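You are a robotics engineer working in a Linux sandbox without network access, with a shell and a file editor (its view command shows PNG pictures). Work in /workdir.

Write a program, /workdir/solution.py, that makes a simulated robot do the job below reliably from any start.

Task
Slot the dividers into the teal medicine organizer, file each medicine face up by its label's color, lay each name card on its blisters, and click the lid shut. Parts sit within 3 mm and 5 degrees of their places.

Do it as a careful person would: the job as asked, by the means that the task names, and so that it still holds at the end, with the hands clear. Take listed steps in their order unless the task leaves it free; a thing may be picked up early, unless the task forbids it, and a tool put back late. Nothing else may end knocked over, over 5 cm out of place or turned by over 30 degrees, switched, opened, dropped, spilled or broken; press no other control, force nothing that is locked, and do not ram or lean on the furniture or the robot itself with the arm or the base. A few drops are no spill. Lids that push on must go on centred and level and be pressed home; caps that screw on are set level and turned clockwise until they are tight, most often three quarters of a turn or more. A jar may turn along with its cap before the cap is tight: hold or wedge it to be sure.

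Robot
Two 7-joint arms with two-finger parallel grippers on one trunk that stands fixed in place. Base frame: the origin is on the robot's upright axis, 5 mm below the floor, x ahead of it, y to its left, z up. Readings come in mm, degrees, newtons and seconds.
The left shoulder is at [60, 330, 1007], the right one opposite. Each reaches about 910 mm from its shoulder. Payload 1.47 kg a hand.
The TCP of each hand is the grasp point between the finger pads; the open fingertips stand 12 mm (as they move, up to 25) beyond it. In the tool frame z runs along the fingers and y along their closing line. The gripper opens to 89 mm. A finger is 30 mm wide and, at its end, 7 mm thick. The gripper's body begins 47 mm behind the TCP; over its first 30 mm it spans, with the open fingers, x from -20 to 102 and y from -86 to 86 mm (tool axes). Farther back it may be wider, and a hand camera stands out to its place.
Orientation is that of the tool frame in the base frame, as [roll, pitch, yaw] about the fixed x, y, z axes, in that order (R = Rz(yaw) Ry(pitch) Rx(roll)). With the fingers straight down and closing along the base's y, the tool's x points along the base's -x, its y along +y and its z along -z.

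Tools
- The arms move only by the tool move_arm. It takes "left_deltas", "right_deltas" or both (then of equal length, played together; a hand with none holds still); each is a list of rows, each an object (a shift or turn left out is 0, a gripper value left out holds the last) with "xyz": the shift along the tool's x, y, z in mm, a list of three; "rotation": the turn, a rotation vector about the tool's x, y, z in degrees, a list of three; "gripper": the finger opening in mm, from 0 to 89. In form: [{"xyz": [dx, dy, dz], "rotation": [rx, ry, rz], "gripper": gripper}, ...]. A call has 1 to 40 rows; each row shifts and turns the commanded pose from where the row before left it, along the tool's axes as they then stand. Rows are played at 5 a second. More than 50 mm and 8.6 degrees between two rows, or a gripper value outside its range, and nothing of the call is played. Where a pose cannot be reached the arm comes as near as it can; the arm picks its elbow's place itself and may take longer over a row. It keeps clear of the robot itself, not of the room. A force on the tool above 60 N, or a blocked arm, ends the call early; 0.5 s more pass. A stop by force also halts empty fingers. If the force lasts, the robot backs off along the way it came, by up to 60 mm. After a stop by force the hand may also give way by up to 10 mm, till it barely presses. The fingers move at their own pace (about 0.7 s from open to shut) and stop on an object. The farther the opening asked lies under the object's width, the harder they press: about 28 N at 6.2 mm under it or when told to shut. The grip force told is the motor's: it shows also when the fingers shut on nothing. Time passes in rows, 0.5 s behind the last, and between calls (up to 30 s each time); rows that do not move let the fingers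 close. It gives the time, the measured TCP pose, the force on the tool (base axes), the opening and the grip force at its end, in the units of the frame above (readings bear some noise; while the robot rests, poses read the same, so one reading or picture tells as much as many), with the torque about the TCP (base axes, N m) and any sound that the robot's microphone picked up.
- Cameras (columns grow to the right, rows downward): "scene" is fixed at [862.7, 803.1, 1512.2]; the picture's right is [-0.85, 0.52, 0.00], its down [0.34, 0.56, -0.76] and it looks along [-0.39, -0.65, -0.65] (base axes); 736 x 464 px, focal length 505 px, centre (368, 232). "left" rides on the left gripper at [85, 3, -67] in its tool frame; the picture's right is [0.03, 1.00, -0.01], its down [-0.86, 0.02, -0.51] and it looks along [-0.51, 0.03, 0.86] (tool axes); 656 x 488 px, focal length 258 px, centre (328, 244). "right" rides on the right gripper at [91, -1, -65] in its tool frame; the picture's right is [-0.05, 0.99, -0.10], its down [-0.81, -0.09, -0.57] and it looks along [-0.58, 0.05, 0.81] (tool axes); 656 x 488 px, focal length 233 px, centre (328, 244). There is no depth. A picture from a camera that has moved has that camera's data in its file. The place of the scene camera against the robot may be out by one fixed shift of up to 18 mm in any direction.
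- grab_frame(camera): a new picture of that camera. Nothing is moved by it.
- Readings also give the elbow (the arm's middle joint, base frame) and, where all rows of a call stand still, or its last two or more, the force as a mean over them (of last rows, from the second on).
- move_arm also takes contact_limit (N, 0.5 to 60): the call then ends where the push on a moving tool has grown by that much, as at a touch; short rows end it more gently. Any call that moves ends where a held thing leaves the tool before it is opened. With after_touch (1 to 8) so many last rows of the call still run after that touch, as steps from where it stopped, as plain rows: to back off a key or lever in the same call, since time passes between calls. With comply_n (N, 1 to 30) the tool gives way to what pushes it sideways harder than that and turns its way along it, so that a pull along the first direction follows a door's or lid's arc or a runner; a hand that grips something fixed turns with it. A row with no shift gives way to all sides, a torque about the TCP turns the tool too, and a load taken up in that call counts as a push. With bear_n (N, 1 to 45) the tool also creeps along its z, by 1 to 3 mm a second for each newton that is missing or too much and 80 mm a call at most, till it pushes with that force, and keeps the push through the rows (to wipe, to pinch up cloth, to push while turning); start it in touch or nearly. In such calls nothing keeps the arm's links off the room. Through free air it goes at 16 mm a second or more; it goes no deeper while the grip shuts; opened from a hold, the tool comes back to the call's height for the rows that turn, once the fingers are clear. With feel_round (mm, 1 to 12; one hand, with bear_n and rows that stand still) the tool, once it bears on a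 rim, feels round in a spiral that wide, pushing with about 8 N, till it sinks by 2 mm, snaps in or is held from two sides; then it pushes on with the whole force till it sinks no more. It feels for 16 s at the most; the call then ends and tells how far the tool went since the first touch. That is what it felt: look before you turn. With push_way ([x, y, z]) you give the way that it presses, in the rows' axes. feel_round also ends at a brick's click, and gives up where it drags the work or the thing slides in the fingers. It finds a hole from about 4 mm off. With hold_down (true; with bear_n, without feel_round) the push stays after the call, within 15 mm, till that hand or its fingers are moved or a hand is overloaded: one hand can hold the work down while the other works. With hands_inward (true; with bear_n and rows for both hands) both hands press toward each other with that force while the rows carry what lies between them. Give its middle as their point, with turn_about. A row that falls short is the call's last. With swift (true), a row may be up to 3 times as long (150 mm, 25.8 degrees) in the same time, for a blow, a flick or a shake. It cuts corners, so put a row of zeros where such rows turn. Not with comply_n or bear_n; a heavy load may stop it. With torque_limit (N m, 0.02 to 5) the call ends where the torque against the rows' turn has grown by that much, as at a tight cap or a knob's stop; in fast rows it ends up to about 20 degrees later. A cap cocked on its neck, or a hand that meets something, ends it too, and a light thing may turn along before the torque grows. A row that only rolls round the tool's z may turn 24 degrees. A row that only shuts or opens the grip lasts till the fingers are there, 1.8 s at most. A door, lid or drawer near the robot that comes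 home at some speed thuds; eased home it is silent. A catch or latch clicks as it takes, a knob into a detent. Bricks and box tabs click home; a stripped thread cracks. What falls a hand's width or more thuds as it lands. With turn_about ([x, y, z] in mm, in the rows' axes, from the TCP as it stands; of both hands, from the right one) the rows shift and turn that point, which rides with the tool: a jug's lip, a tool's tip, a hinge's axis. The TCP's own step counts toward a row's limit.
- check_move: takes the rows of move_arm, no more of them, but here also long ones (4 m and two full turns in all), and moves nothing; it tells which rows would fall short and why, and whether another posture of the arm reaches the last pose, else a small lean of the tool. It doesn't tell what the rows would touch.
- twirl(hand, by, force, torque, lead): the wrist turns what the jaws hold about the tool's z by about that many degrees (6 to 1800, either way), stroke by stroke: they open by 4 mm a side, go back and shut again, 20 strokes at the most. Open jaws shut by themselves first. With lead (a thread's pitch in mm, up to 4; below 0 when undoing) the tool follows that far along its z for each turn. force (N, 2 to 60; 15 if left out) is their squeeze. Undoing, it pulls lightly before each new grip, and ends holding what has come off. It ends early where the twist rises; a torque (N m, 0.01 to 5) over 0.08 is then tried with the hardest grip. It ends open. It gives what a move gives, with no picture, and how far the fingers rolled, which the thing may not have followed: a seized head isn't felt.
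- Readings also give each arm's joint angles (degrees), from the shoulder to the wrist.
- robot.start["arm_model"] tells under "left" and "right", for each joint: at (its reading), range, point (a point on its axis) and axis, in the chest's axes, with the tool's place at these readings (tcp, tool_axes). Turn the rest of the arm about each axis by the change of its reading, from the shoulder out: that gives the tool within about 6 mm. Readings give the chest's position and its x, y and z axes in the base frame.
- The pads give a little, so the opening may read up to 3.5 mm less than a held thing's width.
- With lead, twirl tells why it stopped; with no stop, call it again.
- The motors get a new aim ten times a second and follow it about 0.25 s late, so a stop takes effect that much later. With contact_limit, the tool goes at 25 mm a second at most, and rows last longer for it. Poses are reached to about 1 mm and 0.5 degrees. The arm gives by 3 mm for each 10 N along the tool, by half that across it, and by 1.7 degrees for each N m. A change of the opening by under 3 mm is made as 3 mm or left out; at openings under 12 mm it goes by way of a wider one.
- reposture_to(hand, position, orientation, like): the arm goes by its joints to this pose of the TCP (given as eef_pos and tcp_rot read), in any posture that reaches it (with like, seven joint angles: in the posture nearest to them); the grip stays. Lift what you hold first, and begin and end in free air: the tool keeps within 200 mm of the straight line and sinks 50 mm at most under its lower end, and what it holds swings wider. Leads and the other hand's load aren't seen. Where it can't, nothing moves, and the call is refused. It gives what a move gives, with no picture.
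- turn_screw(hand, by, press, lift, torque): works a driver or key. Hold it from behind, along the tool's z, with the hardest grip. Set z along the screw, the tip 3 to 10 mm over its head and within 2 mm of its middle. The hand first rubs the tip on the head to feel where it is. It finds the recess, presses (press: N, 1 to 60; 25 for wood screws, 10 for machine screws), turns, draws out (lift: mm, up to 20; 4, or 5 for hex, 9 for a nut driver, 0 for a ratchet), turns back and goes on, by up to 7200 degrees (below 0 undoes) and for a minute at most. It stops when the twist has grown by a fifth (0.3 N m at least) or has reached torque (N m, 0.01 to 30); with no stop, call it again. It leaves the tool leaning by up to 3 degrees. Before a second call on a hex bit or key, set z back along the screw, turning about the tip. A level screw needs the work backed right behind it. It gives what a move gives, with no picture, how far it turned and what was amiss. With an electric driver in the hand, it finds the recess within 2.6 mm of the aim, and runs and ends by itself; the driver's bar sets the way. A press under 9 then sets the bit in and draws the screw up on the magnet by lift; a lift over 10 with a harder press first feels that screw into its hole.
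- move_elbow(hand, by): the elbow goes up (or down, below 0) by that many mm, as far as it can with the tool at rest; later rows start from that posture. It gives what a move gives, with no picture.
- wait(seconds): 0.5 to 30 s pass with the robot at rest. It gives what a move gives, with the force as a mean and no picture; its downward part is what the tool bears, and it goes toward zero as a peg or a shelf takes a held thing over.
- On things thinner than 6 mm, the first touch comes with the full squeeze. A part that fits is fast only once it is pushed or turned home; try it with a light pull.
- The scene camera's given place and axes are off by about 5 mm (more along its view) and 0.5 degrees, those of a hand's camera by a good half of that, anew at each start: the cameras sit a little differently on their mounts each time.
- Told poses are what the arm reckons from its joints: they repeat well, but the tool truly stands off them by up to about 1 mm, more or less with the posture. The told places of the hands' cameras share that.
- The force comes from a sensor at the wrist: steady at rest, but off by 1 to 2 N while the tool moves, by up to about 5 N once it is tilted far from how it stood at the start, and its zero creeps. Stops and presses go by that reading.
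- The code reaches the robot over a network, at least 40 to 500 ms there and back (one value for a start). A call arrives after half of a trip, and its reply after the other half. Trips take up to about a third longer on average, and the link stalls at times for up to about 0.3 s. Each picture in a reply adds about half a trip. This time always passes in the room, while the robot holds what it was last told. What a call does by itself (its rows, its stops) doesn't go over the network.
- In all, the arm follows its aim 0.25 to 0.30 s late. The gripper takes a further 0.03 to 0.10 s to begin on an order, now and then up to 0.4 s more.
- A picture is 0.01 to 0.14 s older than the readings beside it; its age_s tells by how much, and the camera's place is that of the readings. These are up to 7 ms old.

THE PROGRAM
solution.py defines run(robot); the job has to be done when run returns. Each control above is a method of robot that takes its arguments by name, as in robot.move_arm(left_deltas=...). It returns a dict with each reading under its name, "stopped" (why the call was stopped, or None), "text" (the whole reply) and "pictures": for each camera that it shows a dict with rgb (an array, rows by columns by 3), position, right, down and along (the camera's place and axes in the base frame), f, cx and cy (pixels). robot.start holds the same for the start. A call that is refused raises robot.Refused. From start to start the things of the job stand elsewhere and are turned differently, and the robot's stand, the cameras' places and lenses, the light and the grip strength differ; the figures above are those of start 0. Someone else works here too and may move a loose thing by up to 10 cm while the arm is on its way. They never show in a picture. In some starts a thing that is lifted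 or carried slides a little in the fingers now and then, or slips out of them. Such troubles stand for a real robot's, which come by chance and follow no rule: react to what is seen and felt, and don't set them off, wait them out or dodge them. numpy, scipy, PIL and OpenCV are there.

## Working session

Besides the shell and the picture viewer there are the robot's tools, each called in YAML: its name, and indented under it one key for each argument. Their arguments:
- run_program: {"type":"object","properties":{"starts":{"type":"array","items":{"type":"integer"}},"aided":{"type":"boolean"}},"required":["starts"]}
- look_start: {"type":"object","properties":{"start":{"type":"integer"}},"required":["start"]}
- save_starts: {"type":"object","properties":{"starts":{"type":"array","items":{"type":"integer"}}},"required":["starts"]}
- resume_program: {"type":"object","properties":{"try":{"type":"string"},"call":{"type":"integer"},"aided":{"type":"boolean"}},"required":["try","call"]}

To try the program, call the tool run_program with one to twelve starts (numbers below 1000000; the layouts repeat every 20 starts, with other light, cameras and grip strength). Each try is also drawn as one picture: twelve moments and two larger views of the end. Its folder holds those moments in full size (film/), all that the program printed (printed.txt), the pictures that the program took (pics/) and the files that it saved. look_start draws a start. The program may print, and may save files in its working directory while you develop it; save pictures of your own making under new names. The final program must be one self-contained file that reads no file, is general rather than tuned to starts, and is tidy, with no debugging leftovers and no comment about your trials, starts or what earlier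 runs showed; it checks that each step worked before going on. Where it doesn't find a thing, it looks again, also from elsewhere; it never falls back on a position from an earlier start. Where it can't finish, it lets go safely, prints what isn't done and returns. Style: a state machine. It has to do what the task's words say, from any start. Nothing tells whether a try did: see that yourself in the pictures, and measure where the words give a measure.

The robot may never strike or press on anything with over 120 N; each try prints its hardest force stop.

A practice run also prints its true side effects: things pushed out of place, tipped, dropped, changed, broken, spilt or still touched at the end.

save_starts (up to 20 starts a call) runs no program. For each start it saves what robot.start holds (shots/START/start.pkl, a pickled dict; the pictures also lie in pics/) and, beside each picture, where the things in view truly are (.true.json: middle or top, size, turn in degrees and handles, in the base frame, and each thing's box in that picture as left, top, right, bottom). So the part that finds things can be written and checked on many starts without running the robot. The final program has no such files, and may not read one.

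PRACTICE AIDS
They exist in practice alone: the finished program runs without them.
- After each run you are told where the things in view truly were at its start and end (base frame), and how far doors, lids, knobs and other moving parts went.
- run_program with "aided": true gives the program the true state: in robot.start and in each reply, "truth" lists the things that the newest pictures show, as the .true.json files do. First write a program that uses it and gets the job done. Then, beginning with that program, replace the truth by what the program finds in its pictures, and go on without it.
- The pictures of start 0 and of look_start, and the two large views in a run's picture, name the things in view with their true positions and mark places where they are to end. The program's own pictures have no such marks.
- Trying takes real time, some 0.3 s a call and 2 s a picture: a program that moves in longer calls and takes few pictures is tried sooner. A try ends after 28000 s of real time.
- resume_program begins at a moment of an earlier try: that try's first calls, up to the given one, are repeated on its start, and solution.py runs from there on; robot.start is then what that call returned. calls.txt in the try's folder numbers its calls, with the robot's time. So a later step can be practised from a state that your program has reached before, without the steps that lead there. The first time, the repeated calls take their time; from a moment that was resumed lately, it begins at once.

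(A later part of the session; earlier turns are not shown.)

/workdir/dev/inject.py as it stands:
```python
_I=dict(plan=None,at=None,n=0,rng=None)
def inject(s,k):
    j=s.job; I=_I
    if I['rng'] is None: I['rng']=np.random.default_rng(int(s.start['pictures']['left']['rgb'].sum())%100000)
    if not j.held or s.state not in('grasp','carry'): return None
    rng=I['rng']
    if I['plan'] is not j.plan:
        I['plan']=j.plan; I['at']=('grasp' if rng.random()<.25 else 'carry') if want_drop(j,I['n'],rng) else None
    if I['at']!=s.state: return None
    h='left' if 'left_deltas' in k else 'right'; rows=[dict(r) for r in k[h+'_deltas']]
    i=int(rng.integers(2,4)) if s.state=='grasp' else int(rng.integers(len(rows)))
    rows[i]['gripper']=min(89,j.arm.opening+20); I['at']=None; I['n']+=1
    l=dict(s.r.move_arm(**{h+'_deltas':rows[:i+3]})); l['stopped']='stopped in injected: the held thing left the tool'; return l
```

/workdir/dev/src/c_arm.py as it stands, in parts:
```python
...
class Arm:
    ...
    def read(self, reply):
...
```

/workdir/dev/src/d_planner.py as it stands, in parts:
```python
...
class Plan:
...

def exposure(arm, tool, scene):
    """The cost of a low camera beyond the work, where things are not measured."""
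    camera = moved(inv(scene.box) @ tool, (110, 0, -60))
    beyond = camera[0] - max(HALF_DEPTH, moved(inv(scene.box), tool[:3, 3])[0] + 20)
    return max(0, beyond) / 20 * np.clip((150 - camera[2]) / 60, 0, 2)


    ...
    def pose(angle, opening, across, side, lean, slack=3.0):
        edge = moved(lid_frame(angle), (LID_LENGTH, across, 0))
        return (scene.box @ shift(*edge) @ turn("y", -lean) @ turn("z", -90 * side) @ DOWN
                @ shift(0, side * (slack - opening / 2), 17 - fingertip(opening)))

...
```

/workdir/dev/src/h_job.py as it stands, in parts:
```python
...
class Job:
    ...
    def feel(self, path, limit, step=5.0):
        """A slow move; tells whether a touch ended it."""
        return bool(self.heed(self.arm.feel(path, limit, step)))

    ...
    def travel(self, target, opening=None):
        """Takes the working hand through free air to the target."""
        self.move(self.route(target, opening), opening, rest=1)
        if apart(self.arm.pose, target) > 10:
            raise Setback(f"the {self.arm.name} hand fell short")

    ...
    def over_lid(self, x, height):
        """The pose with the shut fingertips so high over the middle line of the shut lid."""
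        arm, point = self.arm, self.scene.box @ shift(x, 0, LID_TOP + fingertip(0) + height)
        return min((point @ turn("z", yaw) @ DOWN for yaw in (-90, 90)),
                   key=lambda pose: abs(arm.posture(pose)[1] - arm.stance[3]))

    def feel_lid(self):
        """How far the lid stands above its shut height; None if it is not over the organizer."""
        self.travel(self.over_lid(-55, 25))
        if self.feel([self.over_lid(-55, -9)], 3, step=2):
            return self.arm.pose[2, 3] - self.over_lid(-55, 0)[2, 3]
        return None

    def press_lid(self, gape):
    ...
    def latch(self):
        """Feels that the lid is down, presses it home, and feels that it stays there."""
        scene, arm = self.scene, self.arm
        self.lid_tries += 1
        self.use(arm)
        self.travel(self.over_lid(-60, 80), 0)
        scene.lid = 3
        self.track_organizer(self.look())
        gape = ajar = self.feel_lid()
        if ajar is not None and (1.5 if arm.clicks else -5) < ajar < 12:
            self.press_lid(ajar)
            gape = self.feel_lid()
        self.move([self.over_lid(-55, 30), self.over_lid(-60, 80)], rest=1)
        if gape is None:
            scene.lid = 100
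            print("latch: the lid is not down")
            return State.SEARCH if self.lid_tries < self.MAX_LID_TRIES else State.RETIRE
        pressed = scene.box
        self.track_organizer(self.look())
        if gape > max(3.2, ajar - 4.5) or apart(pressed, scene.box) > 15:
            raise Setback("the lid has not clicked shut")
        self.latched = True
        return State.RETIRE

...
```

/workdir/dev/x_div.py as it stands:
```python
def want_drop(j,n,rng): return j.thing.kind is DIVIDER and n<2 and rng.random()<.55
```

```bash
cd /workdir; grep -n "CHK\|FIT\|-- approach" runs/017_start305/log.txt; sed -n '/-- swing_lid/,$p' runs/017_start305/log.txt | cut -c1-170
```

```text
49:-- approach white divider cost 10 lean 0
58:      FIT divider 0.84 135 off 277.9 4.5 E [0.5 0.1 0.8] -0.4
84:      CHK divider 1.00 66 off 0.3 0.0 E [-0.7  0.3 -0.6] -0.2
85:-- approach white divider cost 7 lean 0
92:      FIT divider 0.86 137 off 238.9 4.2 E [ 0.3  0.  -0.6] -0.4
118:      CHK divider 1.00 64 off 0.2 0.1 E [-0.6  0.2 -0.6] -0.3
119:-- approach white divider cost 7 lean 0
128:      FIT divider 0.98 152 off 356.6 4.2 E [ 1.   0.7 -0.6] -0.4
154:      CHK divider 1.00 66 off 0.4 0.1 E [ 1.1 -0.  -0.6] 0.3
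155:-- approach white divider cost 6 lean 0
162:      FIT divider 0.98 152 off 249.9 4.4 E [ 0.9  0.3 -0.6] 0.7
188:      CHK divider 1.00 64 off 0.2 0.1 E [ 1.   0.8 -0.7] -0.1
189:-- approach yellow pot cost 6 lean 0
198:      FIT pot 0.63 103 off 440.4 0.0 E [ 0.8  0.5 -0.5] -0.0
224:      CHK pot 0.63 52 off 1.5 0.0 E [ 0.8  0.4 -0.6] -0.0
225:-- approach purple tub cost 6 lean 0
232:      FIT tub 0.72 129 off 187.2 0.0 E [ 1.4  0.9 -0.8] -0.0
258:      CHK tub 0.79 71 off 1.6 0.0 E [ 0.3  0.  -0.7] -0.0
259:-- approach green blister bundle cost 8 lean 0
266:      FIT blister bundle 0.91 120 off 252.5 27.4 E [ 0.2 -0.1 -0.8] 0.2
293:      CHK blister bundle 0.94 62 off 0.9 0.5 E [ 0.5 -0.6 -0.9] -0.6
294:-- approach blue blister bundle cost 8 lean 0
301:      FIT blister bundle 0.91 120 off 106.3 15.2 E [ 0.4 -2.  -0.9] 0.1
328:      CHK blister bundle 0.89 59 off 0.8 0.3 E [ 1.  -1.3 -0.7] -0.4
329:-- approach pink blister bundle cost 10 lean 0
336:      FIT blister bundle 0.77 101 off 496.0 36.3 E [-1.2  0.2 -0.7] -0.4
363:      CHK blister bundle 0.92 61 off 0.8 0.1 E [-1.7  1.3 -1.1] -0.1
364:-- approach red carton cost 33 lean 0
371:      FIT carton 0.71 198 off 226.0 33.0 E [ 0.6 -0.6 -1. ] -0.2
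398:      CHK carton 0.96 122 off 0.8 0.2 E [ 0.4 -0.  -1. ] -0.4
399:-- approach pink name card cost 34 lean 0
408:      FIT name card 0.98 137 off 205.5 13.3 E [-0.8  0.  -2.3] -0.5
434:      CHK name card 0.97 68 off 1.1 0.2 E [ 0.  -0.5 -0.4] -0.2
435:-- approach blue name card cost 36 lean 10
442:      FIT name card 0.89 125 off 404.0 13.3 E [-1.7 -0.5 -1.6] -0.3
469:      CHK name card 0.99 69 off 1.6 0.1 E [ 0.3  0.1 -0.3] 0.0
470:-- approach green name card cost 37 lean 10
477:      FIT name card 0.66 93 off 216.6 13.0 E [-0.7 -0.4 -1.5] -0.1
504:      CHK name card 0.97 68 off 1.8 0.5 E [ 0.  -0.2 -0.8] 0.5
-- swing_lid  
247 385.7 r n18 297.8 -541.1 1077.7 | 179.6 0.2 -161.4 | F 0.1 -0.1 0.2 | g  o 40.8 0.2 el 1284 j -53 -31 8 5 tw 295  
      err [ 2.3 -0.4  2.6] [-0.4 -0.2  0.2]
248 389.6 l n12 632.3 237.4 1031.8 | 179.5 -0.2 97.8 | F -0.5 -0.1 -0.6 | g 80.0 o 80.2 0.0 el 1259 j -15 23 32 -12 tw 295  
      err [-0.6 -0.5 -0.2] [-0.5  0.2  0.2]
249 pic left
      BOX 0.98 127 moved 1.5 E [-1.4 -0.2 -1.2] -0.2
250 390.8 l n2  631.0 236.8 1030.7 | -179.8 0.0 97.8 | F 0.0 0.4 -0.6 | g  o 80.2 0.1 el 1258 j -15 23 32 -12 tw 294  
      err [-0.1 -0.7  0.4] [0.2 0.  0. ]
251 395.4 l n20 579.7 230.3 1012.9 | -179.8 0.0 97.8 | F 0.5 0.4 -0.1 | g 80.0 o 80.2 0.0 el 1284 j -20 12 35 -7 tw 294 cont=6 
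      err [ 0.5  0.2 -0.1] [0.2 0.  0. ]
252 397.3 l n6  607.0 232.8 1023.6 | -179.7 0.0 97.8 | F -0.7 0.2 0.0 | g 24.0 o 23.5 0.0 el 1272 j -18 18 34 -10 tw 295 cont=6 
      err [-0.8 -0.4 -1.1] [0.3 0.  0. ]
253 405.9 l n40 454.7 212.6 961.1 | 154.7 0.0 97.8 | F -0.8 -1.3 -0.6 | g 24.0 o 23.5 0.0 el 1281 j -16 -31 36 11 tw 290 cont=6 
254 409.3 l n14 429.5 208.9 909.2 | 144.9 0.2 97.8 | F -1.4 -0.8 -0.8 | g  o 23.5 0.4 el 1271 j -16 -34 46 13 tw 298 cont=6 
      err [-0.3 -0.5  1.6] [-0.1 -0.2 -0.1]
255 411.5 l n8  403.9 205.4 946.1 | 144.8 0.2 97.8 | F -1.8 -1.6 0.1 | g  o 23.5 0.0 el 1241 j -6 -46 39 16 tw 296  
      err [-0.1  0.1 -0. ] [-0.1 -0.   0. ]
-- latch  
256 413.4 l n6  449.7 166.8 970.0 | 179.7 0.0 97.7 | F -0.3 0.1 -0.5 | g 0.0 o 0.0 22.1 el 1302 j -18 -12 38 8 tw 294  
      err [ 0.2  0.  -0.2] [-0.3 -0.   0.1]
257 pic left
      BOX 0.64 167 moved 3.2 E [-1.3  0.8 -1.2] 0.1
258 415.1 l n3  457.1 168.7 914.4 | -179.7 -0.2 97.1 | F -0.7 0.0 0.0 | g  o 0.0 21.6 el 1302 j -18 -5 39 4 tw 296  
      err [-0.1 -0.5  0.4] [0.3 0.2 0. ]
259 418.0 l n17 458.2 168.6 897.7 | -179.8 -0.2 97.1 | F 0.8 -0.2 1.5 | g  o 0.0 22.3 el 1302 j -18 -3 40 2 tw 297 cont=3 STOP row 11 (left hand): force; the commanded po
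      err [ -0.3   0.6 -16.9] [0.2 0.2 0. ]
260 419.2 l n9  457.4 168.5 896.1 | -179.9 -0.1 97.1 | F -0.2 0.0 -0.1 | g  o 0.0 22.7 el 1302 j -18 -3 40 2 tw 297 cont=3 STOP row 4 (left hand): force; the commanded po
      TEXT heard: click
      err [ -0.3  -0.2 -15.3] [0.1 0.1 0. ]
261 420.4 l n3  443.8 168.0 900.2 | 179.7 0.1 97.2 | F -0.1 0.3 -0.4 | g  o 0.0 22.0 el 1303 j -17 -7 39 6 tw 296  
      err [ 0.9  0.2 -0.1] [-0.3 -0.1 -0.1]
262 421.9 l n4  443.9 167.9 898.3 | 179.7 0.1 97.1 | F -0.3 0.3 -0.4 | g  o 0.0 21.4 el 1303 j -17 -7 39 5 tw 296  
263 423.3 l n4  443.9 167.7 896.2 | 179.7 0.1 97.1 | F -0.1 0.3 0.1 | g  o 0.0 21.8 el 1303 j -17 -6 39 5 tw 296  
264 424.7 l n4  444.0 167.7 893.0 | 179.7 0.1 97.1 | F -0.2 0.4 0.3 | g  o 0.0 22.1 el 1303 j -17 -6 39 5 tw 296  
265 426.1 l n4  444.0 167.9 891.3 | 179.7 0.1 97.1 | F 0.1 0.1 0.5 | g  o 0.0 21.0 el 1303 j -17 -6 39 5 tw 296  
266 427.5 l n4  444.2 167.8 891.2 | 179.6 0.1 97.2 | F -1.2 0.5 4.5 | g  o 0.0 21.2 el 1303 j -17 -6 39 5 tw 296  
267 429.0 l n4  444.8 167.7 891.0 | 179.5 0.1 97.2 | F -2.7 0.9 9.9 | g  o 0.0 20.7 el 1303 j -17 -6 39 4 tw 297  
268 430.4 l n4  445.5 167.2 891.1 | 179.3 0.1 97.2 | F -2.6 0.8 13.6 | g  o 0.0 20.7 el 1303 j -17 -6 39 4 tw 297  
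269 431.8 l n4  446.0 167.1 891.0 | 179.2 0.1 97.2 | F -4.0 1.4 17.4 | g  o 0.0 21.0 el 1303 j -17 -5 39 4 tw 297  
270 433.2 l n4  446.9 166.9 890.8 | 179.1 0.1 97.2 | F -5.9 2.1 23.0 | g  o 0.0 21.2 el 1302 j -17 -5 40 4 tw 297  
271 434.6 l n4  447.0 166.9 890.8 | 178.9 0.1 97.2 | F -6.2 2.3 26.3 | g  o 0.0 21.3 el 1303 j -17 -5 40 4 tw 297  
272 436.1 l n4  448.5 166.1 890.8 | 178.8 0.1 97.2 | F -7.0 2.4 31.6 | g  o 0.0 20.8 el 1302 j -17 -5 40 4 tw 297  
273 437.5 l n4  448.8 166.0 890.8 | 178.7 0.1 97.2 | F -8.0 3.1 35.8 | g  o 0.0 21.0 el 1302 j -17 -5 40 4 tw 297  
274 438.9 l n4  448.9 165.9 890.7 | 178.6 0.1 97.2 | F -8.6 3.4 39.2 | g  o 0.0 20.9 el 1302 j -17 -5 40 4 tw 297  
275 440.3 l n4  450.1 165.4 890.4 | 178.4 0.2 97.2 | F -9.3 4.0 45.0 | g  o 0.0 20.4 el 1302 j -17 -5 40 3 tw 298  
276 441.7 l n4  451.6 164.8 890.7 | 178.1 0.2 97.2 | F -8.8 3.6 47.7 | g  o 0.0 21.2 el 1302 j -17 -5 40 3 tw 298  
277 443.2 l n4  451.7 164.7 890.7 | 178.0 0.2 97.2 | F -9.4 4.0 51.2 | g  o 0.0 21.2 el 1302 j -17 -5 40 3 tw 298  
278 444.6 l n4  451.9 164.5 890.6 | 178.0 0.2 97.2 | F -12.6 5.3 58.2 | g  o 0.0 21.4 el 1302 j -17 -5 40 3 tw 298  
279 452.6 l n37 443.5 167.9 896.2 | 179.8 0.0 97.2 | F -0.2 0.6 -0.3 | g  o 0.0 21.8 el 1303 j -16 -6 39 5 tw 296  
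280 453.6 l n2  444.2 166.9 909.3 | 179.8 0.1 97.2 | F -0.2 0.2 -0.3 | g  o 0.0 22.0 el 1303 j -16 -8 38 6 tw 296  
      err [-0.3  0.5  0.5] [-0.2 -0.1 -0.1]
281 454.6 l n2  457.1 169.2 915.2 | -179.7 -0.2 97.2 | F -0.4 -0.2 -0.2 | g  o 0.0 22.0 el 1302 j -17 -5 38 4 tw 296  
      err [ 0.4 -0.4 -0.4] [ 0.3  0.2 -0.1]
282 458.3 l n18 457.2 169.2 891.3 | 179.9 0.0 97.3 | F -0.4 -0.4 0.6 | g  o 0.0 22.2 el 1302 j -17 -3 38 2 tw 298 cont=3 STOP row 15 (left hand): force; the commanded pos
      err [  0.4  -0.3 -10.5] [-0.1  0.  -0.2]
283 459.4 l n6  457.3 169.3 891.3 | 179.9 0.0 97.3 | F 0.0 0.1 0.2 | g  o 0.0 21.2 el 1302 j -17 -3 38 2 tw 298 cont=3 STOP row 3 (left hand): force; the commanded pose n
      err [  0.5  -0.2 -10.5] [-0.1  0.  -0.2]
284 460.8 l n4  452.9 167.6 970.0 | -179.9 0.0 96.8 | F -0.1 0.0 -0.2 | g  o 0.0 22.0 el 1303 j -16 -10 36 7 tw 294  
      err [-0.7  0.2 -0.2] [0.1 0.  0.3]
285 pic left
      BOX 0.70 182 moved 2.1 E [-0.5  0.6 -1.2] 0.3
-- retire  
286 465.0 l n11 298.9 539.2 1078.5 | -179.8 0.3 160.5 | F -0.3 -0.2 -0.2 | g  o 0.0 21.7 el 1285 j -44 -31 2 1 tw 298  
      err [ 0.7 -1.1  1.3] [ 0.2 -0.3 -0.1]
PRINT The organizer is filled and shut.
END [(np.float64(2.279301265579456), np.float64(0.0), 0, 'pin'), (np.float64(2.109622627981607), np.float64(1.0), 0, 'grn'), (np.float64(1.950535956082957), np.float64(1.
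```

```bash
cd /workdir && sed -n '399,504p' runs/017_start305/log.txt | cut -c1-150 | grep -v "pic left\|pic right"
```

```text
-- approach pink name card cost 34 lean 0
196 314.7 l n11 300.4 540.6 1077.8 | -179.5 0.2 148.3 | F -0.2 0.2 -0.9 | g  o 34.7 0.1 el 1286 j -47 -31 4 3 tw 284  
      err [-0.1  0.8  2.2] [ 0.5 -0.2 -0.2]
197 318.7 r n16 582.7 1.1 939.9 | -180.0 -0.2 -95.0 | F -0.1 -0.1 0.3 | g 56.0 o 56.1 0.1 el 1217 j 4 37 41 -24 tw 321  
      err [-1.4  1.8  1. ] [ 0.   0.2 -0.3]
199 320.0 r n3  630.0 -50.7 916.2 | -179.9 0.4 -95.3 | F 0.2 -0.5 0.0 | g 56.0 o 56.1 0.0 el 1201 j -1 41 40 -26 tw 315  
      err [ 0.9 -0.  -0.3] [ 0.1 -0.4  0. ]
      FIT name card 0.98 137 off 205.5 13.3 E [-0.8  0.  -2.3] -0.5
-- grasp  
201 323.2 r n12 630.6 -48.2 859.5 | 179.9 -0.1 -95.3 | F 0.2 -0.1 0.1 | g  o 56.1 0.0 el 1186 j 1 45 37 -28 tw 317 cont=4 
      err [0.  0.5 0.5] [-0.1  0.1 -0.2]
202 324.2 r n2  631.5 -48.3 852.0 | -180.0 -0.1 -95.9 | F -0.2 0.3 0.0 | g  o 56.1 0.0 el 1184 j 1 45 37 -28 tw 317 cont=3 
      err [ 0.1 -0.4  0. ] [-0.   0.1  0.4]
203 325.6 r n3  631.3 -48.3 852.9 | 180.0 -0.1 -95.8 | F -0.1 0.1 0.1 | g 41.5 37.5 o 38.1 1.7 el 1184 j 1 45 37 -28 tw 317  
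204 327.2 r n4  630.8 -47.9 915.2 | 180.0 0.0 -95.8 | F -0.1 0.0 -0.1 | g  o 38.1 2.2 el 1198 j 0 42 40 -26 tw 316  
      err [-0.2  0.5 -0.3] [-0.  -0.1  0. ]
-- carry  
205 329.2 r n6  484.3 94.2 925.3 | -179.9 -0.1 -82.1 | F 0.1 -0.2 0.2 | g  o 38.1 2.0 el 1225 j 10 35 47 -27 tw 323  
      err [ 0.6 -0.8  0.8] [ 0.1  0.1 -0.1]
      BOX 0.86 163 moved 2.3 E [ 0.8  1.4 -0. ] -0.0
-- place  
207 330.3 r n2  483.3 96.8 914.8 | -179.9 -0.1 -82.1 | F -0.1 0.1 0.2 | g  o 38.1 1.7 el 1222 j 11 36 46 -27 tw 324  
      err [-0.3  0.8  0.3] [0.1 0.1 0.1]
208 333.2 r n11 484.6 96.8 865.5 | 179.7 0.2 -82.0 | F 0.3 0.3 0.0 | g  o 38.1 2.0 el 1209 j 11 40 45 -30 tw 325 cont=4 
      err [-0.1 -0.5 -0.4] [-0.3 -0.2 -0. ]
210 334.3 r n2  484.3 96.7 864.8 | 179.7 0.2 -82.1 | F 0.0 0.0 -0.1 | g 41.0 o 40.8 0.0 el 1208 j 11 40 45 -30 tw 325  
211 335.9 r n5  484.4 96.9 927.6 | 179.7 0.3 -82.1 | F 0.2 -0.1 -0.2 | g  o 40.8 0.0 el 1224 j 11 36 46 -26 tw 323  
      err [-0.2 -0.1 -0.8] [-0.  -0.1 -0. ]
-- check  
      BOX 0.81 179 moved 0.5 E [ 0.4  1.5 -0.4] 0.0
      CHK name card 0.97 68 off 1.1 0.2 E [ 0.  -0.5 -0.4] -0.2
-- approach blue name card cost 36 lean 10
213 339.0 r n6  576.2 -91.3 940.4 | -179.9 9.9 -95.0 | F -0.4 -0.1 0.5 | g 56.0 o 56.1 0.1 el 1260 j -22 24 50 -12 tw 306  
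      err [ 0.3 -0.3 -0.8] [ 0.   0.1 -0.3]
215 340.3 r n3  622.1 -140.4 914.7 | -179.9 9.9 -95.4 | F 0.1 0.3 0.1 | g 56.0 o 56.1 0.1 el 1240 j -22 31 45 -15 tw 302  
      err [ 0.1 -0.6 -0. ] [0.1 0.1 0.1]
      FIT name card 0.89 125 off 404.0 13.3 E [-1.7 -0.5 -1.6] -0.3
-- grasp  
217 343.6 r n12 622.8 -128.4 860.1 | -179.9 9.9 -95.4 | F -0.3 -0.2 0.1 | g  o 56.1 0.1 el 1222 j -19 36 44 -19 tw 305 cont=4 
      err [-0.2  0.5  0.2] [0.1 0.1 0.1]
218 344.6 r n2  624.0 -127.4 852.1 | 179.7 10.0 -95.1 | F -0.1 -0.5 0.2 | g  o 56.1 0.1 el 1217 j -18 37 43 -19 tw 304 cont=3 
      err [ 0.1 -0.6  0.3] [-0.3  0.  -0.2]
219 346.0 r n3  622.9 -126.9 852.0 | 179.6 10.0 -95.1 | F -0.1 -0.3 -0.5 | g 41.5 37.5 o 38.1 0.0 el 1218 j -19 37 43 -19 tw 304  
220 347.3 r n3  622.9 -126.9 852.0 | 179.6 10.0 -95.1 | F 0.0 -0.1 0.1 | g 41.2 37.2 o 38.1 2.2 el 1218 j -19 37 43 -19 tw 304  
221 348.8 r n4  622.6 -138.3 913.2 | 179.8 10.0 -95.1 | F -0.1 -0.6 -0.2 | g  o 38.1 1.7 el 1238 j -21 31 45 -15 tw 301  
      err [ 0.6 -0.3 -0.3] [0.2 0.  0. ]
-- carry  
222 351.9 r n11 463.5 244.5 926.3 | -179.7 10.2 -82.0 | F -0.2 -0.3 -0.1 | g  o 38.1 2.1 el 1159 j 30 52 42 -27 tw 327  
      err [-1.  -0.5 -0.9] [ 0.3 -0.2  0. ]
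      BOX 0.97 217 moved 1.2 E [ 0.7  0.4 -0.6] 0.0
-- place  
224 353.1 r n2  463.6 241.7 913.0 | 179.6 10.0 -82.1 | F -0.2 -0.4 0.0 | g  o 38.1 2.3 el 1156 j 30 52 42 -27 tw 327  
      err [ 0.8  0.  -0.1] [-0.4 -0.   0.1]
225 356.1 r n12 464.3 242.6 862.8 | 180.0 9.8 -82.0 | F -0.2 0.1 -0.1 | g  o 38.1 2.4 el 1146 j 30 54 40 -28 tw 328 cont=4 
      err [ 0.1 -0.8  0.2] [0.  0.2 0. ]
227 357.3 r n2  464.2 242.6 862.7 | 180.0 9.8 -82.0 | F -0.4 -0.2 0.2 | g 41.0 o 40.8 0.0 el 1146 j 30 54 40 -28 tw 328  
228 358.9 r n5  463.5 242.7 925.8 | -179.9 9.8 -82.0 | F -0.1 -0.1 0.1 | g  o 40.8 0.0 el 1158 j 30 52 42 -27 tw 327  
      err [-0.4  0.7 -1.1] [ 0.1 -0.  -0. ]
-- check  
      BOX 0.93 218 moved 0.4 E [-0.3  0.4 -0.3] -0.0
      CHK name card 0.99 69 off 1.6 0.1 E [ 0.3  0.1 -0.3] 0.0
-- approach green name card cost 37 lean 10
230 361.8 r n7  585.8 18.4 938.0 | 179.9 10.3 -95.6 | F -0.8 0.1 -0.2 | g 56.0 o 55.8 0.1 el 1223 j -3 36 45 -19 tw 319  
      err [0.  0.  1.7] [-0.1 -0.3  0.2]
232 363.3 r n3  635.7 13.4 915.4 | -179.8 9.7 -95.4 | F -0.3 -0.1 -0.2 | g 56.0 o 56.1 0.0 el 1186 j 2 45 41 -22 tw 316  
      err [-0.1 -0.1 -0.7] [ 0.2  0.3 -0. ]
      FIT name card 0.66 93 off 216.6 13.0 E [-0.7 -0.4 -1.5] -0.1
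-- grasp  
234 366.5 r n12 637.2 24.8 859.7 | 179.8 10.3 -95.0 | F -0.2 -0.2 0.1 | g  o 55.8 0.0 el 1164 j 3 50 40 -24 tw 317 cont=4 
      err [-0.3  0.1  0.8] [-0.2 -0.3 -0.1]
235 367.5 r n2  638.0 25.8 852.6 | -179.8 9.7 -94.9 | F -0.6 0.2 -0.2 | g  o 55.8 0.0 el 1162 j 4 50 39 -25 tw 317 cont=3 
      err [-0.1 -0.6 -0. ] [ 0.2  0.3 -0.2]
236 368.9 r n3  637.8 25.0 852.9 | -179.8 9.7 -94.9 | F -0.1 0.2 0.0 | g 41.5 37.5 o 38.1 0.1 el 1163 j 4 50 39 -25 tw 317  
237 370.2 r n3  637.8 25.0 852.9 | -179.8 9.7 -94.9 | F -0.1 -0.1 0.0 | g 41.2 37.2 o 38.1 2.2 el 1163 j 4 50 39 -25 tw 317  
238 371.6 r n4  636.4 14.9 913.4 | -179.9 9.7 -94.9 | F 0.0 0.0 -0.3 | g  o 38.1 2.3 el 1184 j 3 45 40 -22 tw 315  
      err [-0.2  0.3  0.6] [-0.1 -0.   0. ]
-- carry  
239 374.0 r n8  474.5 167.2 926.7 | -179.7 10.1 -82.3 | F -0.1 -0.2 0.0 | g  o 38.1 2.7 el 1207 j 15 40 47 -24 tw 325  
      err [-0.7 -0.4 -0.5] [ 0.3 -0.1  0.3]
      BOX 0.93 228 moved 0.2 E [-0.3  0.6 -0.4] -0.1
-- place  
241 375.1 r n2  473.7 166.3 914.7 | 179.8 10.4 -81.9 | F 0.0 -0.2 0.1 | g  o 38.1 2.2 el 1204 j 14 41 47 -24 tw 324  
      err [ 0.3  0.6 -0.8] [-0.2 -0.4 -0.2]
242 378.2 r n12 474.9 166.4 863.6 | 179.9 9.5 -81.9 | F -0.1 -0.2 -0.1 | g  o 38.1 2.3 el 1191 j 16 44 43 -26 tw 325 cont=4 
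      err [ 0.6 -0.6  0.3] [-0.1  0.5 -0.2]
244 379.4 r n2  474.9 166.3 863.7 | 179.9 9.5 -81.9 | F -0.2 -0.2 0.1 | g 41.0 o 40.8 0.1 el 1191 j 16 44 43 -26 tw 325  
245 381.0 r n5  474.5 166.6 925.8 | 179.9 9.5 -81.9 | F -0.1 -0.2 0.1 | g  o 40.8 0.1 el 1206 j 15 41 46 -24 tw 324  
      err [-0.4  0.4 -0. ] [ 0. -0.  0.]
-- check  
      BOX 0.92 252 moved 0.4 E [-0.1  0.5 -0.7] -0.0
      CHK name card 0.97 68 off 1.8 0.5 E [ 0.  -0.2 -0.8] 0.5
```

```bash
cd /workdir && cat dev/ed.py && python3 - <<'E'
import sys; sys.path.insert(0,'dev')
p='dev/src/h_job.py'
s=open(p).read()
def sub(a,b):
    global s
    assert s.count(a)==1,a
    s=s.replace(a,b)
sub('''        self.travel(self.over_lid(-55, 25))
        if self.feel([self.over_lid(-55, -9)], 3, step=2):
            return self.arm.pose[2, 3] - self.over_lid(-55, 0)[2, 3]
        return None
''','''        arm, clicks = self.arm, self.arm.clicks
        self.travel(self.over_lid(-55, 25))
        if not self.feel([self.over_lid(-55, -9)], 3, step=2):
            return None
        if arm.clicks and not clicks:       # a light catch has taken under the mere touch
            return self.feel_lid()
        return arm.pose[2, 3] - self.over_lid(-55, 0)[2, 3]
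''')
sub('''        if ajar is not None and (1.5 if arm.clicks else -5) < ajar < 12:''','''        if ajar is not None and (3.2 if arm.clicks else -5) < ajar < 12:''')
open(p,'w').write(s)
p='dev/src/d_planner.py'
s=open(p).read()
sub('def exposure(arm, tool, scene)','def exposure(tool, scene)')
sub('exposure(arm, tool, scene)','exposure(tool, scene)')
open(p,'w').write(s)
E
python3 dev/build.py abcdefgh dev/truth.py dev/inject.py dev/x_div.py dev/logged.py
```

```text
def sub(p,*pairs):
    s=open(p).read()
    for a,b in zip(pairs[::2],pairs[1::2]):
        assert a in s,(p,a)
        s=s.replace(a,b)
    open(p,'w').write(s)
def between(p,a,b,new):
    s=open(p).read(); i=s.index(a); j=s.index(b,i+1) if b else len(s)
    open(p,'w').write(s[:i]+new+s[j:])
1996 lines
```

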